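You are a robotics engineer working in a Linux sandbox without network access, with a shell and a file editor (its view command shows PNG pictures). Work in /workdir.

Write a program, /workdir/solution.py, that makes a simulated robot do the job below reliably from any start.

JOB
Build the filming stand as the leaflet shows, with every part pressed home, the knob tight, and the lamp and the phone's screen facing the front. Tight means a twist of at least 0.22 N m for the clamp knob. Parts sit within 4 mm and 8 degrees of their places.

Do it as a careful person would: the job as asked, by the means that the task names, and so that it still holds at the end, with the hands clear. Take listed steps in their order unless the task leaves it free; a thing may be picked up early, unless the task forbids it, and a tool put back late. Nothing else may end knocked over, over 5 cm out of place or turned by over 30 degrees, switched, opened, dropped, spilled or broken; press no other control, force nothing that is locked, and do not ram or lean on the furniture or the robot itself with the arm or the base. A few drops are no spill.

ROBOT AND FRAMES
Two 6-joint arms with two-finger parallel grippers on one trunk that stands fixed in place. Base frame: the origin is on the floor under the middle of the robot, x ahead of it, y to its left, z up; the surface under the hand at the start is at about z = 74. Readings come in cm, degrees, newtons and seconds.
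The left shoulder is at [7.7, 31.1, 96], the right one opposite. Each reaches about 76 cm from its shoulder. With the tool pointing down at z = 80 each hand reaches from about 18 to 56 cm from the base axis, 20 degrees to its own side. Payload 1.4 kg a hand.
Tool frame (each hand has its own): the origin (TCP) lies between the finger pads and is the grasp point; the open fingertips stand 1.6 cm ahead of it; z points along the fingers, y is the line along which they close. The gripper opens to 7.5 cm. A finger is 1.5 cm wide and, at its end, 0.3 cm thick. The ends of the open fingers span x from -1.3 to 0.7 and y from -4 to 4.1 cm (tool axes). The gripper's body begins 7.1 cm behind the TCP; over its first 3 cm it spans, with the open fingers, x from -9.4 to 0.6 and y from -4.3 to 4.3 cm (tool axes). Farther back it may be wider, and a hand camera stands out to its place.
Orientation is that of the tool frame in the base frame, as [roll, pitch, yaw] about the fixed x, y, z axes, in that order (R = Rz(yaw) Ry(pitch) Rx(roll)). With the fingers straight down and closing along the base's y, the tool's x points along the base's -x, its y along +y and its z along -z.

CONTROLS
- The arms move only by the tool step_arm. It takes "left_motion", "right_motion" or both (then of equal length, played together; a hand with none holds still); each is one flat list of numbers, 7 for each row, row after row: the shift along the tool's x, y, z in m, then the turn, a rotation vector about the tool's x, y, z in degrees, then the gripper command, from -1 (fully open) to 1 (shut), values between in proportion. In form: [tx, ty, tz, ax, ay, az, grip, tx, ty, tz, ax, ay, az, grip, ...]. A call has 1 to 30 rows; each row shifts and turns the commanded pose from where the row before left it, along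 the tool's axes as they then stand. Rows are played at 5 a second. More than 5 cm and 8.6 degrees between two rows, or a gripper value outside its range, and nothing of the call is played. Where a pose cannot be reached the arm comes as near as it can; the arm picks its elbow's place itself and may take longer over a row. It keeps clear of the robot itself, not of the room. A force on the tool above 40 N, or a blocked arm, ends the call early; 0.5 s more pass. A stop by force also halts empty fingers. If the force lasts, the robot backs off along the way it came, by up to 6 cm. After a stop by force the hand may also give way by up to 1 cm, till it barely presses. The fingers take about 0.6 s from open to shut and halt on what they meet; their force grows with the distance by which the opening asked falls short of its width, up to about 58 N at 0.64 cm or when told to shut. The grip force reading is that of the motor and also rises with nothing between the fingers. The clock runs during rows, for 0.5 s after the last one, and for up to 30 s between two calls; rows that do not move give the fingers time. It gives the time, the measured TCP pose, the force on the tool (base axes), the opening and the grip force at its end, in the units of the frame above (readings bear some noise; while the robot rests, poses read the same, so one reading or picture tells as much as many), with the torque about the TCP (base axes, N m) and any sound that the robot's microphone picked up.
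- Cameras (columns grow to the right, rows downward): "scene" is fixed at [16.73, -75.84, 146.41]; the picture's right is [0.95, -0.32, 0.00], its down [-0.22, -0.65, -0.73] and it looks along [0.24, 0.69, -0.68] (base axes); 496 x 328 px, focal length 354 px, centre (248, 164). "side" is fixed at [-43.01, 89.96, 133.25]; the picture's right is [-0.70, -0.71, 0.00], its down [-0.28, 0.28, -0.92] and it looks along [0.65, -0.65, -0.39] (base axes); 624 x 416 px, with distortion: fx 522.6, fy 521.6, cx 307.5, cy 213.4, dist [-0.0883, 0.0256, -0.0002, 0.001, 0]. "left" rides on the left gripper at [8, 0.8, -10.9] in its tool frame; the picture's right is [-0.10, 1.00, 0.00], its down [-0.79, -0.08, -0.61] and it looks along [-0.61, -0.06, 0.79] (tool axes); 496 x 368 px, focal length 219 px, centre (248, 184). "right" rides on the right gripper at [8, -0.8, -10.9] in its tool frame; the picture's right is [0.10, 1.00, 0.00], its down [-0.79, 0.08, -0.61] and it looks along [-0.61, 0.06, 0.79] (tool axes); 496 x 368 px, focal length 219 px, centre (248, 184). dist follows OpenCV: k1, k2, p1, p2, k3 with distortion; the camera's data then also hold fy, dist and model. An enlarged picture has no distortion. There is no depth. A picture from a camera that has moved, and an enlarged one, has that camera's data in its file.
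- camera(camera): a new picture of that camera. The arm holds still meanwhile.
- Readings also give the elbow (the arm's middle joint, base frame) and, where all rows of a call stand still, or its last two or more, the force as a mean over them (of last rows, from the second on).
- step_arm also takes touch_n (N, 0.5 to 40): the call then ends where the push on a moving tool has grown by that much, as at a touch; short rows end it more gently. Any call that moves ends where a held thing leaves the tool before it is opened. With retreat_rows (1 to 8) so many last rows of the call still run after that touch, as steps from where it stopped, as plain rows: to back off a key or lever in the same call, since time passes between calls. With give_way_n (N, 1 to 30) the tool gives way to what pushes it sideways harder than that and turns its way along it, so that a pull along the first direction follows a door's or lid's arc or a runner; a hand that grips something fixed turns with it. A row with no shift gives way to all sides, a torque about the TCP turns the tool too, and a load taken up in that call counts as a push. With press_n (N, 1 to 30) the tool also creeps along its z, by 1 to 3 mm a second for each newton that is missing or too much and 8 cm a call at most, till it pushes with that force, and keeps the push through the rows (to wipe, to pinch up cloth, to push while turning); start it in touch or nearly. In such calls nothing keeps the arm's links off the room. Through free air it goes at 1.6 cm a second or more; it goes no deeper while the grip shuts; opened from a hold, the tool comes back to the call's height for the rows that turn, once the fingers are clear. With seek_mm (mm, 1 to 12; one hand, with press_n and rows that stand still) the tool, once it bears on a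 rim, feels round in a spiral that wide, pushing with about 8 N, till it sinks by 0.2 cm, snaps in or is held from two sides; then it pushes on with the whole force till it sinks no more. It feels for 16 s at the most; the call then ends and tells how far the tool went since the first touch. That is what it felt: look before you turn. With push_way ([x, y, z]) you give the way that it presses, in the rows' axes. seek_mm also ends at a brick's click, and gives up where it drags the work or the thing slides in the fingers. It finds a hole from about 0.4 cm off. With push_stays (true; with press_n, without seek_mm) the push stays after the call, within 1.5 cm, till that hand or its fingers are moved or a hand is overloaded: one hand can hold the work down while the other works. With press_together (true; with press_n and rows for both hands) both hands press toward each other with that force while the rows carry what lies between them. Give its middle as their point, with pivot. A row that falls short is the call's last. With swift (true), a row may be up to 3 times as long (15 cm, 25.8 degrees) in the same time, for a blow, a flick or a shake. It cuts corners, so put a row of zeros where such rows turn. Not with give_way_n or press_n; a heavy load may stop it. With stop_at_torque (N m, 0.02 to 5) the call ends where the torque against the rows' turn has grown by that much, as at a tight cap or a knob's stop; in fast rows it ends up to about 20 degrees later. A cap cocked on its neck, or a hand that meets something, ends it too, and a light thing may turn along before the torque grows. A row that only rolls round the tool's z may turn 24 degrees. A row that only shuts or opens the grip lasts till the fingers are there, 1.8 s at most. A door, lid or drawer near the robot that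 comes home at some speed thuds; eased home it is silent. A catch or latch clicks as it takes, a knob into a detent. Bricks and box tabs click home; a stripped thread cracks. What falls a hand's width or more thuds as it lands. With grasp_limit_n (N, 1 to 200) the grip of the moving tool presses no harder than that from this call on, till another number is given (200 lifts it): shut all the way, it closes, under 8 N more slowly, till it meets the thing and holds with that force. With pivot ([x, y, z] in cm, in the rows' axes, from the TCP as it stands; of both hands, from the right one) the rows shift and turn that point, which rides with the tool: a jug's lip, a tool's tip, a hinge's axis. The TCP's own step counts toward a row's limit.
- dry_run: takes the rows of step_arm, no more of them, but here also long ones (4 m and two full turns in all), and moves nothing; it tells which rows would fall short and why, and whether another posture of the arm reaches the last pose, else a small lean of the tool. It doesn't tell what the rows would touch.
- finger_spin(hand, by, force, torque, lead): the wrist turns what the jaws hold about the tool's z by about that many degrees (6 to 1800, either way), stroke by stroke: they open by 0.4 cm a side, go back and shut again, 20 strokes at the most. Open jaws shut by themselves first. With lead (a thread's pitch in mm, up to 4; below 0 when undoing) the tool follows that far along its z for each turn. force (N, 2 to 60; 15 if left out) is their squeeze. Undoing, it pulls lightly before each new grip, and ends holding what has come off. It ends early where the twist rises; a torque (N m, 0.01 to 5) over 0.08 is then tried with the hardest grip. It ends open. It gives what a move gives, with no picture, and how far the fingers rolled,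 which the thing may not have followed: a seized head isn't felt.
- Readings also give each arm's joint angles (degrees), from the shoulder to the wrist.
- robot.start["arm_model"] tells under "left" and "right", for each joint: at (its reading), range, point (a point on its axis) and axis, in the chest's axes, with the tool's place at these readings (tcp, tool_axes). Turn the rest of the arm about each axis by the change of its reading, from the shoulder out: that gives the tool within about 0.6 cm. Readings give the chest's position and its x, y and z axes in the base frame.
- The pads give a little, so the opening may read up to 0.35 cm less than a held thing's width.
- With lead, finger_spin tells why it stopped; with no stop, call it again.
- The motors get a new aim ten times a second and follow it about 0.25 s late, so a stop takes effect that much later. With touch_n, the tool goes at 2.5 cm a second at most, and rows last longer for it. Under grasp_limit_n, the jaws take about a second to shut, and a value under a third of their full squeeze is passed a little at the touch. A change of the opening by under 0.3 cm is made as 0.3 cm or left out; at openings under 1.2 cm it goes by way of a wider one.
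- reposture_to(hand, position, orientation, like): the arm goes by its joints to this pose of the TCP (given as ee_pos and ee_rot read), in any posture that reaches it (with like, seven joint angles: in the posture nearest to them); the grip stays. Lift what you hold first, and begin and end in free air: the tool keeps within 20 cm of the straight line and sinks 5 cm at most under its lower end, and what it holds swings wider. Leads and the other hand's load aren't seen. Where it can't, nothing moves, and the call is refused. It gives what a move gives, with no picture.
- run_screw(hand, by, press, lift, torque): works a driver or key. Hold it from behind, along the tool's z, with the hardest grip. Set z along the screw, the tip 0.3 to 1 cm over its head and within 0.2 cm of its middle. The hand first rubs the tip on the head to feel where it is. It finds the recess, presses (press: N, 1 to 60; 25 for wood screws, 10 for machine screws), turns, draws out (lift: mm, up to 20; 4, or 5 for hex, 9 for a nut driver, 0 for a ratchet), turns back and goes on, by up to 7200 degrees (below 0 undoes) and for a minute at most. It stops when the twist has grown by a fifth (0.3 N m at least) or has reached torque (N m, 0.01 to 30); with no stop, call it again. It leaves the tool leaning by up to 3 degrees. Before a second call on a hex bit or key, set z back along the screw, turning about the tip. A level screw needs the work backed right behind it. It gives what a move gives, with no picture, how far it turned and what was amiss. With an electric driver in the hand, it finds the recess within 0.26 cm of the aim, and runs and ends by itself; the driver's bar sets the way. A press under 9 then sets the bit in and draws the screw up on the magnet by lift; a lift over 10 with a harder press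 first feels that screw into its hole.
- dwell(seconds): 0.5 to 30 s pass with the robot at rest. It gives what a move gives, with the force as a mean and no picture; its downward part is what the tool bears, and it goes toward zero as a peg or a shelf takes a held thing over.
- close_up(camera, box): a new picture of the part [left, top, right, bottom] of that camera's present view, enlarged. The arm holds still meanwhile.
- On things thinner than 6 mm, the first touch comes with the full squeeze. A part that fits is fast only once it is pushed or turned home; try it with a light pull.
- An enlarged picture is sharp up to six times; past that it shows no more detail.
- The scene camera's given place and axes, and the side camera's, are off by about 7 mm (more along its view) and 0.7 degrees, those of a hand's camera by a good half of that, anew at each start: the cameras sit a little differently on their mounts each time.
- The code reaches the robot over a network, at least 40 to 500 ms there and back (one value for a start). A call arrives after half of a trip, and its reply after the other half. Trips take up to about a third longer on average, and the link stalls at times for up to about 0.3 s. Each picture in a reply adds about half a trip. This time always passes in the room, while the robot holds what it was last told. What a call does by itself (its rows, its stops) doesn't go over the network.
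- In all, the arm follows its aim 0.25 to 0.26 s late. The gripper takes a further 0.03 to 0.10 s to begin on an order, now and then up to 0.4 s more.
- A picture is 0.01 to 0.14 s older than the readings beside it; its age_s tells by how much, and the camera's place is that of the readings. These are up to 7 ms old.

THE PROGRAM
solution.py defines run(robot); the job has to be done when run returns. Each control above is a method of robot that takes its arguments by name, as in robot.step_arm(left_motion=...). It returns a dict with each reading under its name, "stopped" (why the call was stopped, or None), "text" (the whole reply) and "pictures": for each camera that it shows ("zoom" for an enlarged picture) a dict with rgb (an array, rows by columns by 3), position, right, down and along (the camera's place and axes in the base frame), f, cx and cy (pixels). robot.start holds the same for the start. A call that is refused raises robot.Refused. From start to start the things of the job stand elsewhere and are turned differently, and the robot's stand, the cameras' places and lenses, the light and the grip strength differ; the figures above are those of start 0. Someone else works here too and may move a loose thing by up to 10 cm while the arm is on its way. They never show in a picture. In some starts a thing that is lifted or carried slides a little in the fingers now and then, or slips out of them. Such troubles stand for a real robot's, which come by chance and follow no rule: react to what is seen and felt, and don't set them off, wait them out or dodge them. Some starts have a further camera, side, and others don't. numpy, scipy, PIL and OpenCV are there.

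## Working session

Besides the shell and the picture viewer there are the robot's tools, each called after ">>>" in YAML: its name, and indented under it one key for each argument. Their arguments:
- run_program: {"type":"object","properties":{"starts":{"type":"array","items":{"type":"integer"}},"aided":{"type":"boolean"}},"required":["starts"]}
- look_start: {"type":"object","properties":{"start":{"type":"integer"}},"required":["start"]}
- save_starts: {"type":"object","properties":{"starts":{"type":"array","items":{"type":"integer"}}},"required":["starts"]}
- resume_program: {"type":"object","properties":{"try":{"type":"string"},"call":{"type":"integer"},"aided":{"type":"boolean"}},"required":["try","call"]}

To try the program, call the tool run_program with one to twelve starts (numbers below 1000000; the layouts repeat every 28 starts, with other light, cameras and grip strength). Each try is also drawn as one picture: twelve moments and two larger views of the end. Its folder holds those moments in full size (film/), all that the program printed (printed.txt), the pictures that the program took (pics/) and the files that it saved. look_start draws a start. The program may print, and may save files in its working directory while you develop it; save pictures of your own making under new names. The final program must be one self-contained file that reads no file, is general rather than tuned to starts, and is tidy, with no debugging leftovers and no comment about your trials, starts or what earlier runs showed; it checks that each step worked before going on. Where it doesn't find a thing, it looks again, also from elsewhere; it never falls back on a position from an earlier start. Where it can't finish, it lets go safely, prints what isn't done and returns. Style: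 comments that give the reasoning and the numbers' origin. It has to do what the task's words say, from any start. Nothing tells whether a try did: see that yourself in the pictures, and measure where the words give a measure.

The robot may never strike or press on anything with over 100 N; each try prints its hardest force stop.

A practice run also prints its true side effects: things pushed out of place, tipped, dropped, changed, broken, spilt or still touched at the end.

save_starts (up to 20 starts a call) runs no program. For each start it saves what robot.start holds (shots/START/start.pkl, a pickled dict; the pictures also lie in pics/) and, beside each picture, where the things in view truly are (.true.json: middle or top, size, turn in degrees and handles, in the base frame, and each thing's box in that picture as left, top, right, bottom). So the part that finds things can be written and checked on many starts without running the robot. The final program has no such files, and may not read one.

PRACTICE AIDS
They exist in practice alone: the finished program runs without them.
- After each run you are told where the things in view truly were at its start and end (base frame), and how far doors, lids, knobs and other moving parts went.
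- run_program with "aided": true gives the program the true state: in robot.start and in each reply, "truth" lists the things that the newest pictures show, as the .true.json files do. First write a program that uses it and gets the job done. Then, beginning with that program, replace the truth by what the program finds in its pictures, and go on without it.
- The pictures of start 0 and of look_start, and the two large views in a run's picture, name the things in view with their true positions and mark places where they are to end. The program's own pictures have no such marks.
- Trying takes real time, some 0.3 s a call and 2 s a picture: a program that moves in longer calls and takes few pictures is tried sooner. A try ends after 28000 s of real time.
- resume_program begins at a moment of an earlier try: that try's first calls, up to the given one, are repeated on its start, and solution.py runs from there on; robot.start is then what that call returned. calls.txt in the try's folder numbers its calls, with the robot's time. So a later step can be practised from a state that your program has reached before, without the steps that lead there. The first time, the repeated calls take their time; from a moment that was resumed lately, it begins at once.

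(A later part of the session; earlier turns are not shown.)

```bash
cd /workdir; cat src/g_bench.py
```

```text
from f_arm import *

# --------------------------------------------------------------------------------------
# The workplace as a whole: looking at things, and finding a free way among them.
# --------------------------------------------------------------------------------------
SLIP = spread(0.5, 0.05, 0.5, 2, 9, 2)            # how a thing may slide between the pads, in the tool's axes
NUDGE = spread(0.8, 0.8, 0, 0, 0, 8)              # how a thing may be pushed about on the table
SEATED = spread(0.04, 0.04, 0.04, 0.6, 0.6, 1.5)  # the play of a part in its seat
SEEN = 0.35                                       # the share of a thing's edges that a picture has to bear out
ATTITUDES = np.array([turn(Y, -outward) @ turn(X, sideways) @ turn(Z, yaw) @ turn(Y, 180) for outward in range(-30, 61, 10)
                      for sideways in range(-40, 41, 20) for yaw in range(-90, 91, 30)])


class Bench:
    def __init__(self, robot):
        self.robot, self.room, self.things = robot, Room(), []
        self.belief, self.reserved, self.unseen, self.greys = self.room.belief, [], [], {}
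        self.arms = {side: Arm(robot, side, self.room) for side in SIDES}
        self.arms["left"].twin, self.arms["right"].twin = self.arms["right"], self.arms["left"]
        self.lenses = robot.start["pictures"]
        self.eyes = {name: self.arms[name].eye if name in SIDES else
                     Frame(self.room, camera_pose(picture), spread(0.9, 0.9, 0.9, 0.9, 0.9, 0.9))
                     for name, picture in self.lenses.items()}

    def add(self, kind, T, cov):
        self.things.append(Thing(kind, self.room, T, cov))
        return self.things[-1]

    @property
    def board(self):
        return next(t for t in self.things if t.kind is WORK_BOARD)

    def all(self, kind):
        return [t for t in self.things if t.kind is kind]

    def standing(self):
        return [t for t in self.things if not isinstance(t.parent, Arm)]

    def on_table(self, points):
        """Roughly: the table goes on for 20 cm round the board, but for 4 cm only at the robot's side."""
        if not self.all(WORK_BOARD):
            return (np.abs(points[..., :2] - (48, 0)) < (34, 68)).all(-1)
        return (np.abs(apply(inv(self.board.T), points)[..., :2] - (0, 5)) < (62, 30)).all(-1)

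    def lay(self, thing):
        """A thing lies loose from now on. What lies on the board goes along if the board is pushed."""
        on_board = (np.abs(apply(inv(self.board.T), thing.middle)[:2]) < (42, 17.5)).all()
        thing.hand_to(self.board if on_board else self.room)

    def loose(self, thing):
        return thing.parent in (self.room, self.board)

    def rides_on(self, thing, other):
        return isinstance(thing, Thing) and (thing.parent is other or self.rides_on(thing.parent, other))

    # ---- looking

    def view(self, name, picture):
        """Wrap a picture with its camera and with what the robot hides in it."""
        arm = self.arms.get(name)
        if arm:
            arm.moved_to(camera_pose(picture) @ inv(arm.mount))
        covers = [(hand_outline(round(a.width, 1), a is not arm), inv(self.eyes[name].T) @ a.T) for a in self.arms.values()]
        covers += [(TRUNK, inv(self.eyes[name].T))] * (arm is None)
        balls = [ball for a in self.arms.values() if a is not arm
                 for ball in zip(arm_balls(a.frames(a.q))[:LINK_BALLS], BALL_RADII)]
        view = View(picture, self.eyes[name].T, covers, balls)
        view.eye, view.name = self.eyes[name], name
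        return view

    def picture(self, name, points=None, margin=1.0):
        """A new picture, enlarged round some points with a margin in cm."""
        lens = View(self.lenses[name], self.eyes[name].T)
        if points is None:
            half, middle = lens.size / 2, lens.size / 2
        else:
            pixels = np.clip(lens.project(points), 0, lens.size)
            near = max(np.linalg.norm(points - lens.camera[:3, 3], axis=1).min(), 5)
            half = np.ptp(pixels, axis=0) / 2 + margin * lens.f / near
            # An enlarged picture is sharp up to six times.
            half = lens.size / 2 * np.clip((half / (lens.size / 2)).max(), 1 / 6, 1)
            middle = np.clip((pixels.min(0) + pixels.max(0)) / 2, half, lens.size - half)
        corners = [int(round(v)) for v in (*(middle - half), *(middle + half))]
        return self.view(name, self.robot.call("close_up", camera=name, box=corners)["pictures"]["zoom"])

    def keep(self, view):
        """Pin a view's camera to the room, so that the view stays of use after the arm has moved on."""
        view.eye = Frame(view.eye, np.eye(4), np.zeros((6, 6)))
        view.eye.hand_to(self.room)
        return view

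    def hiders(self, *but):
        return [(t.kind.body, t.T) for t in self.things if t not in but and t.kind is not WORK_BOARD]

    def observe(self, view, thing, jump=None, riders=()):
        """Fit a thing in a view and, if enough of its edges are there, believe it. Returns the fit.

        jump: the covariance of a slip or a push that the thing may or may not have had.
        riders: things that are fitted as one with it; together they are harder to mistake.
        """
        T, view.camera = thing.T, view.eye.T
        H = thing.jacobian(T[:3, 3]) - view.eye.jacobian(T[:3, 3])
        others = [(t.shape, t.T) for t in self.things if t not in (thing, *riders) and t.kind is not WORK_BOARD]
        # However sharp the picture, the shapes and the lens are true to 0.15 mm across, 0.4 % in range.
        sight = thing.middle - view.camera[:3, 3]
        floor = spread(0.015, 0.015, 0.015, 0.15, 0.15, 0.15) + 4 * SEATED * bool(riders)
        floor[:3, :3] += 0.004 ** 2 * np.outer(sight, sight)
        if self.edge_on(view, thing):
            floor, jump = floor + in_axes(T, spread(0.6, 0, 0.6, 0, 5, 0)), None
        if thing.kind.soft and view.eye.parent is thing.parent:
            floor[:3, :3] += 0.02 ** 2 * np.outer(sight, sight)
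            self.see_squash(view, thing, others)
        prior, items = self.belief.covariance(H) + floor, [(t.shape, inv(T) @ t.T) for t in (thing, *riders)]
        result = fit([view], items, T, prior, others)
        if jump is not None:
            wider = prior + in_axes(thing.parent.T, jump)
            afar = max((fit([view], items, T, wider, others, start, wide=start is None) for start in (result.T, None, None)),
                       key=lambda option: option.support)
            change = between(T, afar.T)
            surprise = change @ inv(prior + afar.cov) @ change
            better = afar.support > result.support + (-0.02 if surprise > 25 else 0.07)
            # A few edge points can be fitted almost anywhere.
            if better and afar.support >= SEEN and afar.count > 35:
                thing.loosen(jump)
                result, prior = afar, wider
        if result.support >= SEEN:
            self.believe(H, T, prior, result, floor)
        return result

    def edge_on(self, view, thing):
        """Seen from within its own plane, the phone shows little of where in that plane it is."""
        return thing.kind is PHONE and abs(unit(thing.middle - view.eye.T[:3, 3]) @ thing.T[:3, 1]) < 0.25

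    def see_squash(self, view, thing, others):
        """Foam flattens evenly between the pads, to 1.7 mm more than the opening reads, but may also keep round."""
        across, whole = thing.local[1, :3], thing.kind.shape
        flattening = 1 - (thing.parent.width + 0.17) / np.ptp(whole.corners[:, 0])
        flat = Shape(moved(whole.solids, pose(np.eye(3) - flattening * np.outer(across, across))), 0.08)
        cov = spread(0.2, 0.2, 0.2, 3, 3, 3)
        thing.squashed = max((flat, whole), key=lambda shape: fit([view], [(shape, np.eye(4))], thing.T, cov, others).support)

    def believe(self, H, T, prior, result, floor):
        self.belief.update(H, result.information, (result.information + inv(prior)) @ between(T, result.T), floor)

    def rests_like(self, thing, T):
        """A thing has come to rest with the height and the lean of this pose."""
        goal = nudge(thing.T, np.r_[0, 0, T[2, 3] - thing.T[2, 3], rotvec(swing(thing.T[:3, :3] @ T[2, :3], Z)[:3, :3])])
        information = inv(spread(1e3, 1e3, 0.02, 0.1, 0.1, 1e4))
        self.belief.update(thing.jacobian(thing.T[:3, 3]), information, information @ between(thing.T, goal), 0)

    def calibrate_eye(self, arm):
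        """Find where the hand's camera truly sits, from the fingers in its picture."""
        fingers = Shape(finger(1, arm.width) + finger(-1, arm.width))
        view = self.picture(arm.side, apply(arm.T, fingers.corners[fingers.corners[:, 2] > -2]), 1.5)
        view.covers = []
        T = arm.T
        H = arm.jacobian(T[:3, 3]) - arm.eye.jacobian(T[:3, 3])
        floor = spread(0.03, 0.02, 0.05, 0.3, 0.3, 0.3)
        prior = self.belief.covariance(H) + floor
        result = fit([view], [(fingers, np.eye(4))], T, prior)
        if result.support > 0.4:
            self.believe(H, T, prior, result, floor)
        return result

    # ---- clearance

    def obstacles(self, *but):
        return [(t.kind.body, t.T) for t in self.standing() if t not in but] + self.unseen

    def gaps(self, points, radii, obstacles, table=True):
        """For each row of balls: the least distance to the table and the obstacles, up to 4 cm."""
        gap = np.minimum((points[..., 2] - radii - TABLE).min(-1), 4.0) if table else np.full(len(points), 4.0)
        low, high = points.min(-2), points.max(-2)
        for shape, T in obstacles:
            corners = apply(T, shape.corners)
            lower, upper = corners.min(0) - 4 - radii.max(), corners.max(0) + 4 + radii.max()
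            rows = np.flatnonzero(((high > lower) & (low < upper)).all(-1))
            row, ball = np.nonzero(((points[rows] > lower) & (points[rows] < upper)).all(-1))
            if len(row):
                np.minimum.at(gap, rows[row], shape.distance(apply(inv(T), points[rows[row], ball])) - radii[ball])
        return gap

    def hand_gaps(self, tools, opening, obstacles):
        return self.gaps(apply(tools, hand_points(opening)), HAND[:, 3], obstacles + [(TRUNK, np.eye(4))])

    def thing_gaps(self, kind, poses, obstacles):
        return self.gaps(apply(poses, kind.probes), np.zeros(len(kind.probes)), obstacles)

    def arm_gaps(self, arm, frames, obstacles, other=True):
        """The links against the things and the trunk, and the whole arm against the other arm."""
        balls = arm_balls(frames)
        gap = np.minimum(self.gaps(balls[:, :LINK_BALLS], BALL_RADII[:LINK_BALLS], obstacles),
                         (TRUNK.distance(balls[:, 6:LINK_BALLS]) - BALL_RADII[6:LINK_BALLS]).min(-1) + 1)
        if other:
            theirs = arm_balls(arm.twin.frames(arm.twin.q))
            apart_by = np.linalg.norm(balls[:, :, None] - theirs, axis=-1) - BALL_RADII[:, None] - BALL_RADII
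            gap = np.minimum(gap, apart_by.min((1, 2)) - 3)
        return gap

    def clearance(self, arm, Q, other=True):
        frames = arm.frames(Q)
        obstacles = self.obstacles() + [(t.kind.body, t.T) for t in self.things if other and t.parent is arm.twin]
        gap = np.minimum(self.arm_gaps(arm, frames, obstacles, other),
                         self.hand_gaps(frames[:, 6], max(arm.width, arm.opening), obstacles))
        if arm.load:
            gap = np.minimum(gap, self.thing_gaps(arm.load.kind, frames[:, 6] @ arm.load.local, obstacles))
        return gap

    # ---- going places

    def route(self, arm, goal):
        """Joint waypoints to the goal that keep 2 cm clear, or near the ends as clear as these are."""
        ends = np.array([arm.q, goal])
        tools, end_gaps = arm.frames(ends)[:, 6], self.clearance(arm, ends)

        def lifted(end, height):
            return np.clip(arm.joints(shift(z=max(0, height - tools[end, 2, 3])) @ tools[end]), LOW + 1, HIGH - 1)

        def candidates():
            yield []
            for rise in (3, 6, 9, 13, 17, 22):
                height = tools[:, 2, 3].min() + rise
                yield [lifted(0, height), lifted(1, height)]
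            for rise in (2, 5, 9):
                height = tools[:, 2, 3].max() + rise
                yield [lifted(0, height), lifted(1, height)]
            for attempt in range(120):
                up = [lifted(end, tools[end, 2, 3] + RANDOM.uniform(0, 14)) for end in (0, 1)]
                via = (up[0] + up[1]) / 2 + (RANDOM.normal(size=6) * (8, 8, 10, 15, 10, 25) - (0, 8, 5, 0, 0, 0)) * (0.4 + attempt / 70)
                yield [up[0], np.clip(via, LOW + 1, HIGH - 1), up[1]]

        best = -np.inf, None
        for vias in candidates():
            way = np.array([arm.q, *vias, goal])
            marks = np.r_[0, np.cumsum(np.abs(np.diff(way, axis=0)) @ (0.7, 0.6, 0.6, 0.4, 0.3, 0.15) + 1e-6)]
            stops = np.linspace(0, marks[-1], 3 + int(marks[-1] / 2))
            Q = np.array([np.interp(stops, marks, joint) for joint in way.T]).T
            needed = np.minimum(2.0, np.minimum(end_gaps[0] + 0.08 * stops, end_gaps[1] + 0.08 * stops[::-1]) - 0.25)
            spare = (self.clearance(arm, Q) - needed).min()
            if spare >= 0:
                return Q[1:]
            best = max(best, (spare, Q[1:]), key=lambda option: option[0])
        if best[0] < -1.0:
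            raise Trouble(f"no free way for the {arm.side} arm")
        return best[1]

    def go(self, arm, T, speed=1.0):
        goal = arm.joints(T)
        if leeway(goal) < -1:
            raise Trouble(f"out of the {arm.side} arm's reach")
        if not arm.follow(self.route(arm, goal), speed):
            raise Trouble(f"the {arm.side} arm was stopped on its way")

    def park(self, arm):
        """Out to the arm's own side and a little back, where it is in the way of neither the other arm nor the cameras."""
        T = shift(*foot(arm.side)) @ turn(Z, 105 * SIDES[arm.side]) @ shift(19, 0, 4) @ turn(Y, 180)
        if apart(arm.T, T)[0] > 4:
            self.go(arm, T)

    def viewpoints(self, point, distance, avoid, busy=None):
        """Arms and tool poses from which a hand's camera has a clear sight of a point, the best first."""
        options, hiders = [], self.hiders()
        for arm in [busy.twin] if busy else self.arms.values():
            # The fingers fill the lower half of the picture, so the point goes into the upper half.
            sight = apply(arm.eye.local, distance * unit(Z - 0.38 * Y))
            tools = shift(*point) @ turn(Z, heading(point - foot(arm.side))) @ ATTITUDES @ shift(*-sight)
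            Q, rays = arm.joints(tools, True), unit(apply(tools, arm.eye.local[None, :3, 3])[:, 0] - point)
            cost = 10 * (1 - rays[:, 2]) + 5 / np.maximum(leeway(Q), 1) + np.abs(Q - arm.q).max(1) / 100
            for eye in avoid:
                cost += 6 * np.clip((rays @ unit(eye - point) - 0.85) / 0.15, 0, 1)
            good = np.flatnonzero(leeway(Q) > 3)
            options += [(cost[i], arm, tools[i], rays[i]) for i in good[self.clearance(arm, Q[good], bool(busy)) > 2]]
        if busy:
            hiders.append((hand_outline(round(busy.width, 1), True), busy.T))
        for _, arm, T, ray in sorted(options, key=lambda option: option[0]):
            line = point + np.outer(np.arange(5, distance - 5), ray)
            if self.gaps(line[None], np.zeros(len(line)), hiders)[0] > 0.7:
                yield arm, T

    def go_look(self, point, distance, avoid=(), busy=None):
        """Bring a hand's camera over a point, this near if it can, and unlike the eyes to avoid. A busy arm stays."""
        for further in (0, 6, 12, 18):
            for arm, T in self.viewpoints(point, distance + further, avoid, busy):
                if not busy:
                    self.park(arm.twin)
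                self.go(arm, T)
                return arm
        if not busy:
            raise Trouble("no place to look from")
```

```bash
cd /workdir; cat src/k_job.py
```

```text
from j_scout import *

# --------------------------------------------------------------------------------------
# The job.
# --------------------------------------------------------------------------------------
ORDER = (REMOTE, COLUMN, SLEEVE, SHORT_ARM, SLEEVE, LONG_ARM, SLEEVE, MEDIUM_ARM, KNOB, CRADLE, LAMP, MICROPHONE, PHONE, WINDSCREEN)
UNCLAMPED = (REMOTE, CRADLE, LAMP, MICROPHONE, PHONE, WINDSCREEN)


def nearest_turn(thing, goal):
    """The symmetry by which a part at its goal is turned."""
    return inv(nearest(thing, goal.T))


class Job:
    def __init__(self, robot):
        self.robot = Link(robot)
        self.bench = Bench(self.robot)
        self.planner, self.scout = Planner(self.bench), Scout(self.bench)
        self.base, self.built, self.placed, self.done = None, [], {}, {}

    # ---- looking while at work

    def look_at_load(self, arm, guesses=()):
        """See how the hand holds its load. guesses: other poses that it may have in the hand."""
        bench, thing = self.bench, arm.load
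        for margin in (1 + len(guesses) / 3, 4):
            view = bench.picture(arm.side, thing.corners, margin)
            if margin == 4:
                # It may have slid or swung far between the pads.
                poses = arm.T @ np.array([shift(x, 0, z) @ about(PAD * Z, turn(Y, angle)) @ thing.local
                                          for x, z, angle in RANDOM.normal(size=(4000, 3)) * (0.9, 0.9, 25)])
                search = Search(bench, [view], True)
                guesses = inv(arm.T) @ search.unlike(thing.kind, poses, search.judge(thing.kind, poses, 0.2), 4)
            if len(guesses):
                cov = spread(0.25, 0.1, 0.25, 4, 4, 4)
                best = max((fit([view], [(thing.shape, np.eye(4))], arm.T @ local, in_axes(arm.T, cov)) for local in guesses),
                           key=lambda result: result.support)
                if best.support > SEEN:
                    thing.reset(arm, inv(arm.T) @ best.T, cov / 4)
            if bench.observe(view, thing, jump=SLIP).support > SEEN:
                return
        thing.tumbled = True
        raise Trouble(f"the {thing.name} does not sit in the hand as it should")

    def look_at_stand(self, arm, points=None, margin=1.0, jump=None, camera=None, also=()):
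        """Fit the held part and all built parts in one picture, so that the camera's errors cancel."""
        view = self.bench.picture(camera or arm.side, points, margin)
        whole = self.bench.observe(view, self.base, jump, self.built[1:])
        for thing in [*self.built, *also][len(self.built) == 1:]:
            self.bench.observe(view, thing)
        if arm.load:
            self.bench.observe(view, arm.load, jump=SLIP if view.name in SIDES else None)
        return whole.support

    # ---- taking and letting go

    def grasp(self, thing, pick):
        """Come in along the fingers, close them on the thing, and check the width."""
        bench, arm = self.bench, pick.arm
        offered = isinstance(thing.parent, Arm)
        if not offered:
            bench.park(arm.twin)
        arm.opening = pick.opening
        bench.go(arm, thing.T @ pick.grasp @ shift(z=-STAND_OFF if offered else -BACK))
        for back in (BACK, 2) if offered else (2,):
            view, before = bench.picture(arm.side, thing.corners, 2.5 if back == BACK else 1.5), thing.T
            result = bench.observe(view, thing, jump=SLIP if offered else NUDGE if bench.loose(thing) else None)
            # If it is hidden from here, the last look has to do.
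            if result.support < SEEN and result.count > 35:
                thing.checked = False
                raise Trouble(f"the {thing.name} is not where it was")
            if not offered and np.linalg.norm(thing.corners - apply(before, thing.kind.body.corners), axis=1).max() > 2.5:
                raise Trouble(f"the {thing.name} has moved")
            if not arm.line(thing.T @ pick.grasp @ shift(z=-back), 0.3):
                raise Trouble(f"the hand was stopped short of the {thing.name}")
        T = thing.T @ pick.grasp
        arm.settle(T @ shift(z=-2), T[:3, 3], in_axes(T, spread(0.2, 0.15, 0.4, 2, 2, 2)))
        if not arm.line(T, 0.3):
            raise Trouble(f"the hand was stopped short of the {thing.name}")
        arm.settle(T, T[:3, 3], in_axes(T, spread(0.15, 0.12, 0.12, 2, 2, 2)))
        # 8 N hold the foam well, and flatten it by a third.
        arm.grip(0, 8 if thing.kind.soft else FULL_GRIP)
        # The pads give, so the opening reads up to 0.35 cm less than the width. What is pinched askew may swing square.
        least = 0.4 * pick.width if pick.skewed or thing.kind.soft else pick.width - 0.5
        if not least < arm.width < pick.width + 0.25:
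            thing.checked = False
            raise Trouble(f"the fingers did not close on the {thing.name} as planned")

    def take(self, thing, pick):
        """Grasp a thing and lift it clear of where it lay or stood, or have the other hand let go of it."""
        arm, giver = pick.arm, thing.parent if isinstance(thing.parent, Arm) else None
        self.grasp(thing, pick)
        if giver:
            self.let_go(giver, arm, STAND_OFF)
        else:
            thing.hand_to(arm)
        # The pads square the thing up and centre it.
        held, middle = thing.local, apply(thing.local @ pick.grasp, PAD * Z)
        axes = np.array([way * held[:3, :3] @ axis for _, axis, _, _ in thing.kind.grips for way in (1, -1)])
        across = axes[axes[:, 1].argmax()] if pick.skewed else (held @ pick.grasp)[:3, 1]
        squared = shift(y=-middle[1]) @ about(middle, swing(across, Y)) @ held
        thing.reset(arm, squared, spread(0.15, 0.05, 0.15, 1, 2, 1))
        arm.load = thing
        if giver:
            self.bench.park(giver)
        elif not arm.line(shift(z=3) @ arm.T, 0.3):
            raise Trouble(f"the {thing.name} did not come up freely")
        self.look_at_load(arm, slide(held, squared, 4) if pick.skewed else ())

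    def let_go(self, arm, parent, back=BACK):
        """Open just enough to leave, and draw back along the fingers."""
        thing, arm.load = arm.load, None
        if thing:
            thing.hand_to(parent)
        arm.grip(max(arm.width, 3.2 * (thing is not None and thing.kind.soft)) + 1.2)
        arm.line(arm.T @ shift(z=-back))

    def find(self, kind):
        """A thing of this kind that is not built in yet: the one in hand, or else the nearest to the stand."""
        things = [t for t in self.bench.all(kind) if t not in self.built] or [self.scout.missing(kind)]
        return min(things, key=lambda t: (self.bench.loose(t), norm(t.middle - (self.base or t).middle)))

    def lift(self, thing, goal=None):
        self.scout.inspect(thing)
        pick = self.planner.pick(thing, goal)
        if pick is None:
            raise Trouble(f"no way to take the {thing.name}")
        self.take(thing, pick)

    def fetch(self, thing, goal):
        """Get a part into a grasp with which it can be fitted, and bring it over its mate."""
        bench, planner = self.bench, self.planner
        for _ in range(8):
            if not isinstance(thing.parent, Arm):
                self.lift(thing, goal)
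            arm, held = thing.parent, thing.local
            self.withdraw(arm, goal)
            direct = planner.direct(arm, goal)
            meeting, pick = planner.meeting(arm, goal) if direct.cost > PASS + 4 else (None, None)
            cost = min(direct.cost, pick.cost if pick else np.inf)
            spot = planner.putting(arm, goal) if cost > PUT + 4 else None
            if spot and spot.cost < cost:
                self.set_down(spot)
            elif cost < direct.cost:
                bench.go(arm, meeting @ inv(thing.local))
                self.look_at_load(arm)
                self.take(thing, pick)
            elif cost < np.inf:
                bench.park(arm.twin)
                spare = leeway(arm.joints(direct.tool_at(goal.rise + 1))) > 2
                bench.go(arm, direct.tool_at(goal.rise + spare))
                self.look_at_load(arm)
                if max(np.divide(apart(held, thing.local), (0.5, 6))) < 1:
                    return direct
        raise Trouble(f"no way to carry the {thing.name}")

    def withdraw(self, arm, goal):
        """Lift the load straight out of its mate, if it is in or on it."""
        offset = arm.load.T[:3, 3] - goal.T[:3, 3]
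        if norm(offset[:2]) < 2 and offset[2] < goal.rise:
            arm.line(shift(z=goal.rise + 0.5 - offset[2]) @ arm.T, 0.2)

    def set_down(self, plan):
        bench, arm = self.bench, plan.arm
        thing = arm.load
        bench.park(arm.twin)
        bench.go(arm, plan.tool_at(2))
        if not thing.tumbled:
            self.look_at_load(arm)
        arm.line(plan.tool_at(1), 0.2)
        arm.settle(plan.tool_at(1), thing.middle, spread(0.4, 0.4, 0.3, 1.5, 1.5, 3))
        arm.line(plan.tool_at(plan.short or -0.25), 0.12)
        self.let_go(arm, bench.room)
        bench.lay(thing)
        thing.loosen(spread(0.15, 0.15, 0.5, 4, 4, 2))
        bench.rests_like(thing, plan.T)
        thing.checked = bench.observe(bench.picture(arm.side, thing.corners, 1.5), thing, jump=NUDGE).support > 0.5
        thing.checked &= not thing.tumbled

    def put_aside(self, thing):
        if not isinstance(thing.parent, Arm):
            self.lift(thing)
        spot = self.planner.putting(thing.parent) or self.planner.lowering(thing.parent)
        if spot is None:
            raise Trouble(f"no room to put the {thing.name} down")
        self.set_down(spot)

    # ---- the base

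    def drag(self, base, pick, path):
        """Slide the base along a path. It weighs 2.6 kg, of which the hand bears its payload of 1.4."""
        bench, arm = self.bench, pick.arm
        self.grasp(base, pick)
        base.hand_to(arm)
        arm.load = base
        # The rest of its weight makes 7 N of friction, and twists the wrist by 4 degrees.
        twist = sum(between(A, B)[5] for A, B in zip(path, path[1:]))
        beyond = path[-1] @ turn(Z, np.clip(math.degrees(twist) / 2, -4, 4))
        way = (path[-1, :3, 3] - path[0, :3, 3]) * (1, 1, 0)
        # Much faster than 1 cm a second, the base chatters and takes the board along.
        arm.follow(arm.joints(np.array([*path[1:], beyond]) @ inv(base.local)), 0.13, force=7 * way / max(norm(way), 6))
        arm.load = None
        bench.lay(base)
        arm.play([arm.rest(arm.q)] * 2)
        self.let_go(arm, None)
        base.loosen(spread(0.6, 0.6, 1, 5, 5, 3))
        bench.rests_like(base, path[0])
        bench.board.loosen(spread(0.4, 0.4, 0, 0, 0, 0.6))
        base.checked = False

    def move_base(self):
        bench = self.bench
        base = self.base = self.find(BASE)
        for _ in range(8):
            self.scout.inspect(base)
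            path, blocking = self.planner.base_path(base)
            bench.reserved = [(BASE.body, T) for T in ([base.T] if path is None else path[::2])]
            for thing in sorted(blocking, key=lambda t: -t.middle[2]):
                self.put_aside(thing)
            if path is None:
                break
            self.drag(base, *self.planner.dragging(base, path))
        bench.reserved = [(Shape(box(28, 20, 0, 20, "black", (2, 0)), None), base.T)]
        self.built = [base]

    # ---- fitting a part

    def hover(self, plan, gap, slack, aside=(0, 0), tries=6):
        """Hold the load's lower end a gap over its mate's mouth, to within some slack."""
        T = shift(*aside) @ plan.tool_at(plan.goal.depth + gap)
        if abs(plan.offset[2] - plan.goal.depth - gap) > 0.3:
            plan.arm.line(T, 0.2)
        plan.arm.settle(T, plan.mouth, spread(slack, slack, 3 * slack, *[16 * slack] * 3), tries)

    def look_across(self, plan):
        """Have the free hand see the load and its mate from the side, if it can get there."""
        arm, middle = plan.arm, plan.T[:3, 3] + plan.goal.depth * Z
        eye = arm.eye.T[:3, 3] - middle
        if self.bench.go_look(middle, 22, middle + np.array([eye, eye * (-1, -1, 1), Z]), arm):
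            self.look_at_stand(arm, np.vstack([plan.goal.parent.corners, arm.load.corners]), 2, camera=arm.twin.side)

    def line_up(self, plan, across):
        """Bring the load just over its mate's mouth, and see from all sides how the two stand."""
        arm = plan.arm
        self.hover(plan, 0.8, 0.15)
        self.look_at_stand(arm, np.vstack([plan.goal.parent.corners, arm.load.corners]))
        if across:
            self.look_across(plan)
        self.hover(plan, 0.4, 0.1)
        for camera in self.bench.eyes.keys() - SIDES:
            self.look_at_stand(arm, plan.mouth[None], 6, camera=camera)
        self.look_at_stand(arm, plan.mouth + np.outer((2.5, -1.5), Z), 3)

    def tap(self, plan, aside):
        """Lower the load lightly a little aside of the mouth's middle; returns where it starts and where it ends."""
        self.hover(plan, 0.3, 0.05, aside, 3)
        start = plan.offset[:2]
        plan.arm.line(shift(*aside) @ plan.tool_at(plan.goal.depth - 0.75), 0.1, force=-Z)
        return np.array([start, plan.offset[:2]])

    def enter(self, plan):
        """Bring the load's lower end into its mate.

        The parts have no chamfers and about 1 mm of play, and the cameras are as far out. The wrist is too soft
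        to slide a part about on a rim, so it is tapped down, each time where the mouth now most likely is.
        """
        arm, goal = plan.arm, plan.goal
        if self.look_at_stand(arm, jump=NUDGE) < 0.25:
            self.base.checked = False
            raise Trouble("the stand is not where it was")
        self.hover(plan, goal.rise - goal.depth, 0.15)
        # Of an offset at a slot, only the part across it counts.
        drift, tight = np.zeros(2), np.outer(goal.T[:2, 1], goal.T[:2, 1]) if goal.finish == "slot" else np.eye(2)
        for doubt, taps in ((0.09, 4), (0.09, 6), (0.15, 8), (0.22, 8)):
            # The holding hand's camera is a poor judge of the phone and of the foam.
            self.line_up(plan, taps > 4 or goal.finish == "slot" or arm.load.kind.soft)
            mouths = doubt * RANDOM.normal(size=(600, 2)) @ tight
            odds, near = np.ones(600), np.exp(-((mouths[:, None] - mouths) ** 2).sum(2) / (2 * 0.06 ** 2))
            for _ in range(taps):
                start, end = self.tap(plan, mouths[(near @ odds).argmax()] - drift / 2) @ tight
                if plan.offset[2] < goal.depth - min(0.42, goal.depth / 2):
                    return
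                # The load creeps sideways as it comes down and bears on the rim, and has tried all that way.
                drift += 0.6 * (end - start - drift)
                for spot in np.linspace(start, end, 4):
                    odds *= 1 - 0.5 * np.exp(-((mouths - spot) ** 2).sum(1) / (2 * 0.06 ** 2))
        raise Trouble(f"the {arm.load.name} does not go in")

    def sink(self, plan):
        """Slide the load down in short strokes, each aimed at the mate's axis anew. If it sticks, press a little."""
        stuck, lowest = 0, plan.offset[2]
        while stuck < 4 and lowest > plan.short + 0.25:
            plan.arm.line(plan.tool_at(max(plan.short - 0.1, lowest - 2)), 0.2, force=-2 * stuck * Z)
            stuck, lowest = stuck + 1 if plan.offset[2] > lowest - 0.15 else 0, min(lowest, plan.offset[2])

    def slot_in(self, plan):
        """Put a long part into a slot that is barely longer: one corner first, on to the slot's end, and then level.

        Leaning by 7 degrees, its other corner stays 1.8 cm higher, and the slot's walls guide it down. It is led
        0.7 cm past the end, so that the soft wrist keeps it there with a newton or two.
        """
        arm, goal, half = plan.arm, plan.goal, plan.arm.load.kind.shape.high[0]
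        leaning = max((Drop(0, arm, goal, shift(-way) @ about(way * half * X, turn(Y, 7 * way)), tip=way * half * X)
                       for way in (1, -1)), key=lambda option: leeway(arm.joints(option.tool_at(goal.rise))))
        self.enter(leaning)
        onward, half_in = plan.T[:3, :3] @ unit(leaning.tip), leaning.tool_at(goal.depth / 2)
        at_end = shift(*1.7 * onward) @ half_in
        arm.follow(arm.joints(np.array([half_in, *slide(at_end, shift(*0.7 * onward) @ plan.tool_at(0.3), 4)])), 0.1)
        self.sink(plan)
        self.look_across(plan)
        if plan.offset[2] > 0.45:
            raise Trouble(f"the {arm.load.name} does not lie in its slot")

    def push(self, arm):
        """Push straight down, ever harder, up to 32 N: catches take 25 at most. A snap is followed through by 4 N more."""
        force, catches = 2, self.robot.open_catches
        arm.grip(0)
        while force < 32 and self.robot.open_catches >= catches:
            force += 6
            if not arm.play([arm.rest(arm.q, -(force - step) * Z) for step in (3, 0, 0)]):
                break
        if self.robot.open_catches < catches:
            arm.play([arm.rest(arm.q, -(force + 4) * Z)] * 3)
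        arm.play([arm.rest(arm.q, -share * force * Z) for share in (0.7, 0.4, 0.15)])
        arm.play([arm.rest(arm.q)])

    def tighten(self, knob, goal):
        """Screw the knob down, stroke by stroke, until it sits on the top hub and a fresh stroke hardly turns it.

        The strokes stop at 0.42 N m: about twice what is asked for, since the reading is rough, and half what the thread bears.
        """
        bench = self.bench
        arm, stroke = self.planner.stroke(knob)
        bench.park(arm.twin)
        arm.opening = 5.0
        bench.go(arm, knob.T @ stroke[0] @ shift(z=-BACK))
        self.look_at_stand(arm, knob.corners, 3, also=[knob])
        # The thread takes six turns.
        for _ in range(4 + 600 // len(stroke)):
            T = knob.T @ stroke[0]
            arm.line(T, 0.3)
            arm.settle(T, T[:3, 3], in_axes(T, spread(0.15, 0.12, 0.2, 2, 2, 4)))
            arm.grip(0)
            if not 3.2 < arm.width < 3.9:
                raise Trouble("the fingers did not close on the knob")
            arm.follow(arm.joints(knob.T @ stroke[1:]), 0.7, force=-Z, stop_at_torque=0.42)
            resists = "torque" in str(arm.reply["stopped"])
            arm.grip(5.0)
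            reached = np.argmin([apart(arm.T, knob.T @ G)[1] for G in stroke])
            arm.follow(arm.joints(shift(z=0.3) @ knob.T @ stroke[reached::-1]), 1.3)
            knob.loosen(spread(0.01, 0.01, 0.1, 0.1, 0.1, 0.1))
            self.look_at_stand(arm, knob.corners, 2, also=[knob])
            if resists and reached < 5 and knob.local[2, 3] < goal.local[2, 3] + 0.25:
                return self.let_go(arm, None)
        raise Trouble("the knob does not get tight")

    def look_for_hang(self, views, thing, goal):
        """Fit a part in its seat and in each way that it may hang above it, and believe the best.

        Returns its support, or None if the views show too little of the part.
        """
        bench = self.bench
        symmetry = nearest_turn(thing, goal)
        hangs = [shift(z=z) for z in np.arange(0, min(goal.depth, 3) + 0.3, 0.4)]
        if goal.finish == "slot":
            half = thing.kind.shape.high[0]
            hangs += [shift(0.3 * way, 0, goal.depth / 2) @ turn(Y, -way * math.degrees(goal.depth / half / 2)) for way in (1, -1)]
        others = [(t.shape, t.T) for t in bench.things if not (t is thing or bench.rides_on(t, thing) or t.kind is WORK_BOARD)]
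        riders = [(t.shape, inv(thing.T) @ t.T) for t in bench.things if t is thing or bench.rides_on(t, thing)]
        views = [view for view in views if not bench.edge_on(view, thing)]
        tallies = np.zeros((len(hangs), 2))
        for view, (tally, hang) in itertools.product(views, zip(tallies, hangs)):
            view.camera = view.eye.T
            result = fit([view], riders, goal.T @ hang @ symmetry, in_axes(goal.T, 3 * SEATED), others)
            tally += result.support * result.count, result.count
        if tallies[0, 1] < 35:
            return None
        supports = tallies[:, 0] / np.maximum(tallies[:, 1], 35)
        # Hanging takes more evidence than sitting.
        best = np.argmax(supports + 0.04 * (np.arange(len(hangs)) == 0))
        thing.reset(goal.parent, goal.local @ hangs[best] @ symmetry, SEATED + spread(0, 0, 0.15 * (best > 0), 0, 0, 0))
        for view in views:
            bench.observe(view, thing)
        return supports[best]

    def look_at_seat(self, arm, thing, goal):
        """Take a part to be in its seat, and check that. Returns how far above its place it is."""
        thing.reset(goal.parent, goal.local @ nearest_turn(thing, goal), SEATED)
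        self.look_at_stand(arm, thing.corners, 3)
        for other_sides in range(3):
            view = self.bench.picture(arm.side, thing.corners, 2)
            if (self.look_for_hang([view], thing, goal) or 0) > SEEN:
                return thing.local[2, 3] - goal.local[2, 3]
            if other_sides < 2:
                arm = self.bench.go_look(thing.middle, 24, [view.camera[:3, 3]])
                self.look_at_stand(arm, thing.corners, 6, NUDGE)
        self.lose(thing)
        raise Trouble(f"the {thing.name} is not in its seat")

    def bring(self, thing, goal):
        """Put a part into its seat and let go. Returns the arm that has the better sight of it."""
        plan = self.fetch(thing, goal)
        if goal.finish == "slot":
            self.slot_in(plan)
        else:
            self.enter(plan)
            self.sink(plan)
        if goal.finish == "press" and wrist_lever(plan.arm.T) < 7:
            self.push(plan.arm)
        self.let_go(plan.arm, goal.parent)
        return plan.arm.twin if goal.finish == "slot" else plan.arm

    def press_home(self, thing, goal, high):
        """Press a seated part, each time from a new grasp, until it sits low and its catch has been heard."""
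        for presses in range(4):
            latched = self.robot.open_catches <= 0
            # After three pushes, a catch that stays silent has taken unheard.
            if high < (0.6 if latched and goal.finish == "press" else 0.3) and (latched or presses == 3):
                return
            if presses < 3:
                pick = self.planner.pressing(thing)
                self.grasp(thing, pick)
                self.push(pick.arm)
                self.let_go(pick.arm, None)
                high = self.look_at_seat(pick.arm, thing, goal)
        raise Trouble(f"the {thing.name} does not go home")

    def fit_part(self, kind, goal, afresh):
        """One step of the leaflet, from whatever state an earlier try has left; afresh: from a new grasp."""
        thing = self.find(kind)
        self.scout.inspect(self.base)
        if isinstance(thing.parent, Arm) and (thing.tumbled or afresh):
            self.withdraw(thing.parent, goal)
            spot = self.planner.putting(thing.parent)
            if spot:
                self.set_down(spot)
                thing.checked = False
        # What faces backward, or hangs on the end of its slot, has to come out again.
        amiss = kind in BACKS and apart(thing.T, goal.T)[1] > (3.5 if goal.finish == "slot" else 90)
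        if thing.parent is not goal.parent or afresh or amiss:
            arm = self.bring(thing, goal)
        else:
            arm = self.bench.go_look(thing.middle, 24)
        high = self.look_at_seat(arm, thing, goal)
        if goal.finish == "turn":
            self.tighten(thing, goal)
        elif goal.finish == "slot" and high > 0.6:
            raise Trouble(f"the {thing.name} hangs on the end of its slot")
        else:
            self.press_home(thing, goal, high)
        return thing

    # ---- mishaps, and the whole

    def lose(self, thing):
        """A thing has fallen: it lies somewhere below, any way up."""
        thing.reset(self.bench.room, shift(*thing.middle[:2], BOARD) @ thing.kind.rests[0], spread(4, 4, 1, 20, 20, 20))
        thing.checked, thing.sure, thing.tumbled = False, False, True

    def recover(self, goal=None):
        """After a mishap: see what the hands still hold, and free the empty ones."""
        bench, reply = self.bench, self.robot.call("dwell", seconds=0.5)
        for arm in bench.arms.values():
            arm.take(reply)
            thing = arm.load
            if thing and arm.width < 0.4:
                arm.load = None
                # What slips out over its mate most likely drops into it.
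                if goal and norm((thing.T - goal.T)[:2, 3]) < 0.5:
                    thing.hand_to(goal.parent)
                else:
                    self.lose(thing)
        for arm in bench.arms.values():
            if not arm.load and bench.clearance(arm, arm.q[None])[0] < 2:
                self.let_go(arm, None, STAND_OFF if arm.twin.load else BACK)
            elif arm.load and goal:
                self.withdraw(arm, goal)

    def attempt(self, step, goal=None):
        """Do a step, trying again after mishaps; the step is told whether to start afresh."""
        for tries in range(6):
            try:
                if tries:
                    self.recover(goal)
                return step(tries in (2, 4))
            except Exception as trouble:
                print(f"Trying again: {trouble}.")
        raise Trouble("six tries have failed")

    def look_over(self):
        """Look at the finished stand from three sides. Returns the steps whose parts are not as they should be."""
        bench, views = self.bench, []
        middle = apply(self.base.T, (*SOCKET, 17))
        for _ in range(3):
            arm = bench.go_look(middle, 32, [middle + Z] + [view.camera[:3, 3] for view in views])
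            self.look_at_stand(arm, jump=NUDGE)
            views.append(bench.keep(bench.picture(arm.side, np.vstack([t.corners for t in self.built]))))
        search, wrong = Search(bench, views), []
        for step, (thing, goal) in self.done.items():
            support = self.look_for_hang(views, thing, goal) if thing.kind in UNCLAMPED else None
            if support is None:
                continue
            if support < 0.25:
                self.lose(thing)
            elif thing.kind in BACKS and search.facing(thing.kind, thing.T) < -0.1:
                thing.reset(thing.parent, thing.local @ turn(Z, 180), SEATED)
            elif thing.local[2, 3] < goal.local[2, 3] + 0.35:
                continue
            wrong.append(step)
        return wrong

    def build(self):
        for step, (kind, goal) in enumerate(leaflet(self.base, self.placed)):
            if step not in self.done:
                self.robot.open_catches = int(goal.finish == "press")
                thing = self.attempt(functools.partial(self.fit_part, kind, goal), goal)
                self.built.append(thing)
                self.placed[kind], self.done[step] = thing, (thing, goal)

    def work(self):
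        self.attempt(lambda afresh: self.scout.survey())
        self.attempt(lambda afresh: self.move_base())
        for _ in range(3):
            self.build()
            wrong = self.attempt(lambda afresh: self.look_over())
            if not wrong:
                return
            for step in wrong:
                self.built.remove(self.done.pop(step)[0])
        raise Trouble("some parts do not stay as they should")

    def stand_clear(self):
        """Put down whatever is still held, and take both hands away."""
        for arm in self.bench.arms.values():
            if arm.load:
                self.put_aside(arm.load)
        for arm in self.bench.arms.values():
            self.bench.park(arm)


def run(robot):
    job = Job(robot)
    try:
        job.work()
        print("The stand is built and checked.")
    except Trouble as trouble:
        print(f"Giving up: {trouble}. Not done:", ", ".join(kind.name for step, kind in enumerate(ORDER) if step not in job.done))
    try:
        job.recover()
        job.attempt(lambda afresh: job.stand_clear())
    except Exception as trouble:
        print(f"The hands are not clear: {trouble}.")
```

```bash
cd /workdir; grep -n "observe(" src/*.py dev/aid.py; cat src/j_scout.py
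```

```text
src/g_bench.py:95:    def observe(self, view, thing, jump=None, riders=()):
src/i_search.py:340:                self.bench.observe(view, thing, 0.45)
src/i_search.py:390:            bench.observe(view, thing)
src/j_scout.py:142:            bench.observe(views[-1], thing, 0.5, NUDGE if len(views) == 1 else None)
src/k_job.py:41:            if bench.observe(view, thing, jump=SLIP).support > SEEN:
src/k_job.py:49:        whole = self.bench.observe(view, self.base, jump, self.built[1:])
src/k_job.py:51:            self.bench.observe(view, thing)
src/k_job.py:53:            self.bench.observe(view, arm.load, jump=SLIP if view.name in SIDES else None)
src/k_job.py:68:            result = bench.observe(view, thing, jump=SLIP if offered else NUDGE if bench.loose(thing) else None)
src/k_job.py:178:        thing.checked = bench.observe(bench.picture(arm.side, thing.corners, 1.5), thing, jump=NUDGE).support > 0.5
src/k_job.py:384:            bench.observe(view, thing)
from i_search import *

# --------------------------------------------------------------------------------------
# Where to look: over the whole table at first, then closely at each thing before it is taken.
# --------------------------------------------------------------------------------------
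LANDMARKS = [PARTS_BLOCK, PHONE_BLOCK, BASE, LONG_ARM, MEDIUM_ARM, SHORT_ARM]
SMALL_PARTS = [PHONE, KNOB, SLEEVE, SLEEVE, SLEEVE, WINDSCREEN, REMOTE, LAMP, CRADLE, COLUMN, MICROPHONE]
FAINT = 0.12  # true fits score 0.2 to 0.6, chance ones seldom over 0.15
# Points in the board's frame at which the hands' cameras are aimed; each sees some 15 cm round its point.
STATIONS = [(-35, 11), (-33, -11), (-11, -11), (-11, 11), (11, 11), (11, -11), (33, -11), (35, 11)]


def patch_of_table(T, wide, deep):
    return apply(T, [(x * wide / 2, y * deep / 2, z) for x in (-1, 1) for y in (-1, 1) for z in (0, 3)])


class Scout:
    def __init__(self, bench):
        self.bench = bench

    def scene_tiles(self):
        """Enlarged pictures of the board and the table round it, from the fixed camera."""
        return [self.bench.picture("scene", patch_of_table(self.bench.board.T @ shift(x, y), 36, 25))
                for x in (-36, 0, 36) for y in (-11, 14)]

    def hand_views(self, points, avoid=(), margin=16):
        bench, views = self.bench, []
        for point in points:
            try:
                arm = bench.go_look(point, 38, avoid)
                views.append(bench.keep(bench.picture(arm.side, point[None], margin)))
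            except Trouble as trouble:
                print(f"Leaving out a view: {trouble}.")
        return views

    def stations(self, further=1.0):
        return apply(self.bench.board.T, [(further * x, further * y, 0) for x, y in STATIONS])

    def locate_board(self):
        bench = self.bench
        for name in sorted(bench.eyes.keys() - SIDES):
            search = Search(bench, [bench.picture(name)])
            share, T = find_board(search.clues[0])
            if share > 0.3:
                result = fit([search.clues[0].view], [(WORK_BOARD.shape, np.eye(4))], T, spread(0.8, 0.8, 0.2, 0.3, 0.3, 1))
                return search.adopt(WORK_BOARD, result)
        raise Trouble("the work board is not to be seen")

    def survey(self):
        bench = self.bench
        bench.things = []
        # Until the things are known, the arms keep above the tallest, a column standing in its block.
        tallest = BOARD - TABLE + 16.1
        bench.unseen = [(Shape(box(70, 160, 0, tallest, "black"), None), shift(52, 0, TABLE))]
        for arm in bench.arms.values():
            bench.calibrate_eye(arm)
            bench.park(arm)
        board = self.locate_board()
        leaflet_zone = Shape(box(120, 20, 0, 27, "black", (0, 38)), None), board.T
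        bench.unseen = [(Shape(box(120, 44, 0, tallest, "black", (0, 8)), None), board.T), leaflet_zone]
        views = self.scene_tiles()
        if bench.picture("scene").unhidden(self.stations(), []).mean() < 0.8:
            # A parked arm is in the camera's way; stretched forward, it hides another part of the board.
            arm = bench.arms["left" if bench.eyes["scene"].T[1, 3] > 0 else "right"]
            bench.go(arm, shift(*foot(arm.side)) @ shift(24, 0, 4) @ turn(Y, 180))
            views += self.scene_tiles()
        self.clear_up(*self.take_stock(views, self.hand_views(self.stations())))
        bench.unseen = [] if bench.all(LEAFLET) else [leaflet_zone]
        for thing in bench.things:
            if thing is not board:
                bench.lay(thing)

    def calibrate(self, groups):
        """Correct the cameras and the arms' readings by the large things, which all lie flat on the board.

        Each group of views is searched by itself. Sightings that agree are of one thing and tie their
        cameras together; one that agrees with no other, as a wrong one would, stays by itself.
        """
        bench, sightings, marks = self.bench, [], []
        for views in groups:
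            search = Search(bench, views, askew=2.5 * (views[0].name in SIDES))
            for kind in LANDMARKS:
                result = search.best(PHONE_IN_BLOCK if kind is PHONE_BLOCK else kind)
                for view in search.showing(kind, result.T)[:1] if result.score > 0.19 else ():
                    sightings.append((result, kind, view, inv(view.camera) @ result.T))
        for result, kind, view, seen in sorted(sightings, key=lambda sighting: -sighting[0].score):
            T = view.eye.T @ seen
            # From so far, a thing's range and lean are much less sure than its place in the picture.
            floor, sight = spread(0.08, 0.08, 0.08, 1.5, 1.5, 0.6), T[:3, 3] - view.eye.T[:3, 3]
            floor[:3, :3] += (0.015 * norm(sight) / min(norm(sight), 110)) ** 2 * np.outer(sight, sight)
            flat = shift(*T[:2, 3], BOARD) @ turn(Z, heading(T[:, 0]))
            marks.append(Thing(kind, bench.room, flat, spread(5, 5, 0.05, 0.2, 0.2, 10)))
            for mark in marks:
                H, off = mark.jacobian(T[:3, 3]) - view.eye.jacobian(T[:3, 3]), between(mark.T, T)
                if mark.kind is kind and off @ inv(bench.belief.covariance(H) + result.cov + floor) @ off < 22:
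                    bench.belief.update(H, inv(result.cov), inv(result.cov) @ off, floor)
                    break

    def take_stock(self, far_views, near_views):
        """Find what these views show. Returns the search and the kinds that are missing."""
        self.calibrate([far_views] + [[view] for view in near_views])
        search = Search(self.bench, far_views + near_views)
        missing = search.collect(LANDMARKS, 0.2)
        for view in near_views:
            search.check(view)
        return search, search.collect(missing + [LEAFLET] + SMALL_PARTS, FAINT)

    def clear_up(self, search, missing):
        """Take closer views of what is in doubt, and wider ones while something is missing; then seek both anew."""
        bench = self.bench
        for further in (1.3, 0.6, 1.0):
            doubtful = [t for t in bench.things if not t.sure and t.kind not in (WORK_BOARD, LEAFLET)]
            lacking = set(missing) - {LEAFLET}
            if not lacking and (further == 1.0 or not doubtful):
                break
            for point, margin in [(t.middle, t.shape.reach + 5) for t in doubtful] + [(p, 16) for p in self.stations(further) if lacking]:
                eyes = [clue.view.camera[:3, 3] for clue in search.clues if clue.view.holds(clue.view.project(point), 40)]
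                search.admit(self.hand_views([point], eyes[-2:], margin))
            bench.things = [t for t in bench.things if t not in doubtful]
            missing = search.collect(missing + [t.kind for t in doubtful], FAINT)

    def look_for(self, thing, views, doubted=()):
        """Seek a thing in some views and believe a fair fit; the doubted things are not taken as known."""
        bench, known = self.bench, self.bench.things
        bench.things = [t for t in known if t is not thing and t not in doubted and not bench.rides_on(t, thing)]
        try:
            search = Search(bench, views, thing.tumbled)
            result = search.best(thing.kind, thing.T)
            if result.score > FAINT:
                search.adopt(thing.kind, result, thing)
                bench.lay(thing)
        finally:
            bench.things = known
        return result

    def confirm(self, thing):
        """Look at a thing from near, and from further sides while it is not clear how it lies."""
        bench, kind, views = self.bench, thing.kind, []
        while len(views) < 3:
            arm = bench.go_look(thing.middle, 21 + kind.shape.reach / 2, [view.camera[:3, 3] for view in views])
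            views.append(bench.keep(bench.picture(arm.side, thing.corners, 4)))
            bench.observe(views[-1], thing, 0.5, NUDGE if len(views) == 1 else None)
            result = self.look_for(thing, views)
            if result.score > 0.25 and result.clear or result.score < FAINT and len(views) > 1:
                break
        return result.score > FAINT

    def seek(self, thing):
        """Find a thing that is not where it was thought to be: nearby at first, then anywhere, then from other sides."""
        bench, here, eyes = self.bench, np.r_[thing.middle[:2], BOARD], []
        for points in ([here], self.stations(), self.stations(1.3)):
            views = self.hand_views(points, eyes)
            eyes += [view.camera[:3, 3] for view in views]
            for arm in bench.arms.values():
                bench.park(arm)
            views += self.scene_tiles() if len(points) > 1 else [bench.picture("scene", patch_of_table(shift(*here), 28, 28))]
            # What has only been seen from afar may be this very thing, taken for another.
            doubted = [t for t in bench.things if not (t.checked or t.sure) and t.kind in SMALL_PARTS and t.kind is not thing.kind]
            for others in ([], doubted)[:1 + bool(doubted)]:
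                if self.look_for(thing, views, others).score > FAINT and self.confirm(thing):
                    return True
        return False

    def inspect(self, thing):
        """Make sure of where and how a loose thing lies."""
        if not (thing.checked or self.confirm(thing) or self.seek(thing)):
            raise Trouble(f"the {thing.name} is nowhere to be seen")
        thing.checked, thing.tumbled = True, False

    def missing(self, kind):
        """Seek a thing that has not been seen at all."""
        thing = Thing(kind, self.bench.room, self.bench.board.T @ kind.rests[0], spread(2, 2, 2, 5, 5, 5))
        self.bench.things.append(thing)
        if not self.seek(thing):
            self.bench.things.remove(thing)
            raise Trouble(f"no {kind.name} is to be seen")
        thing.checked = True
        return thing
```

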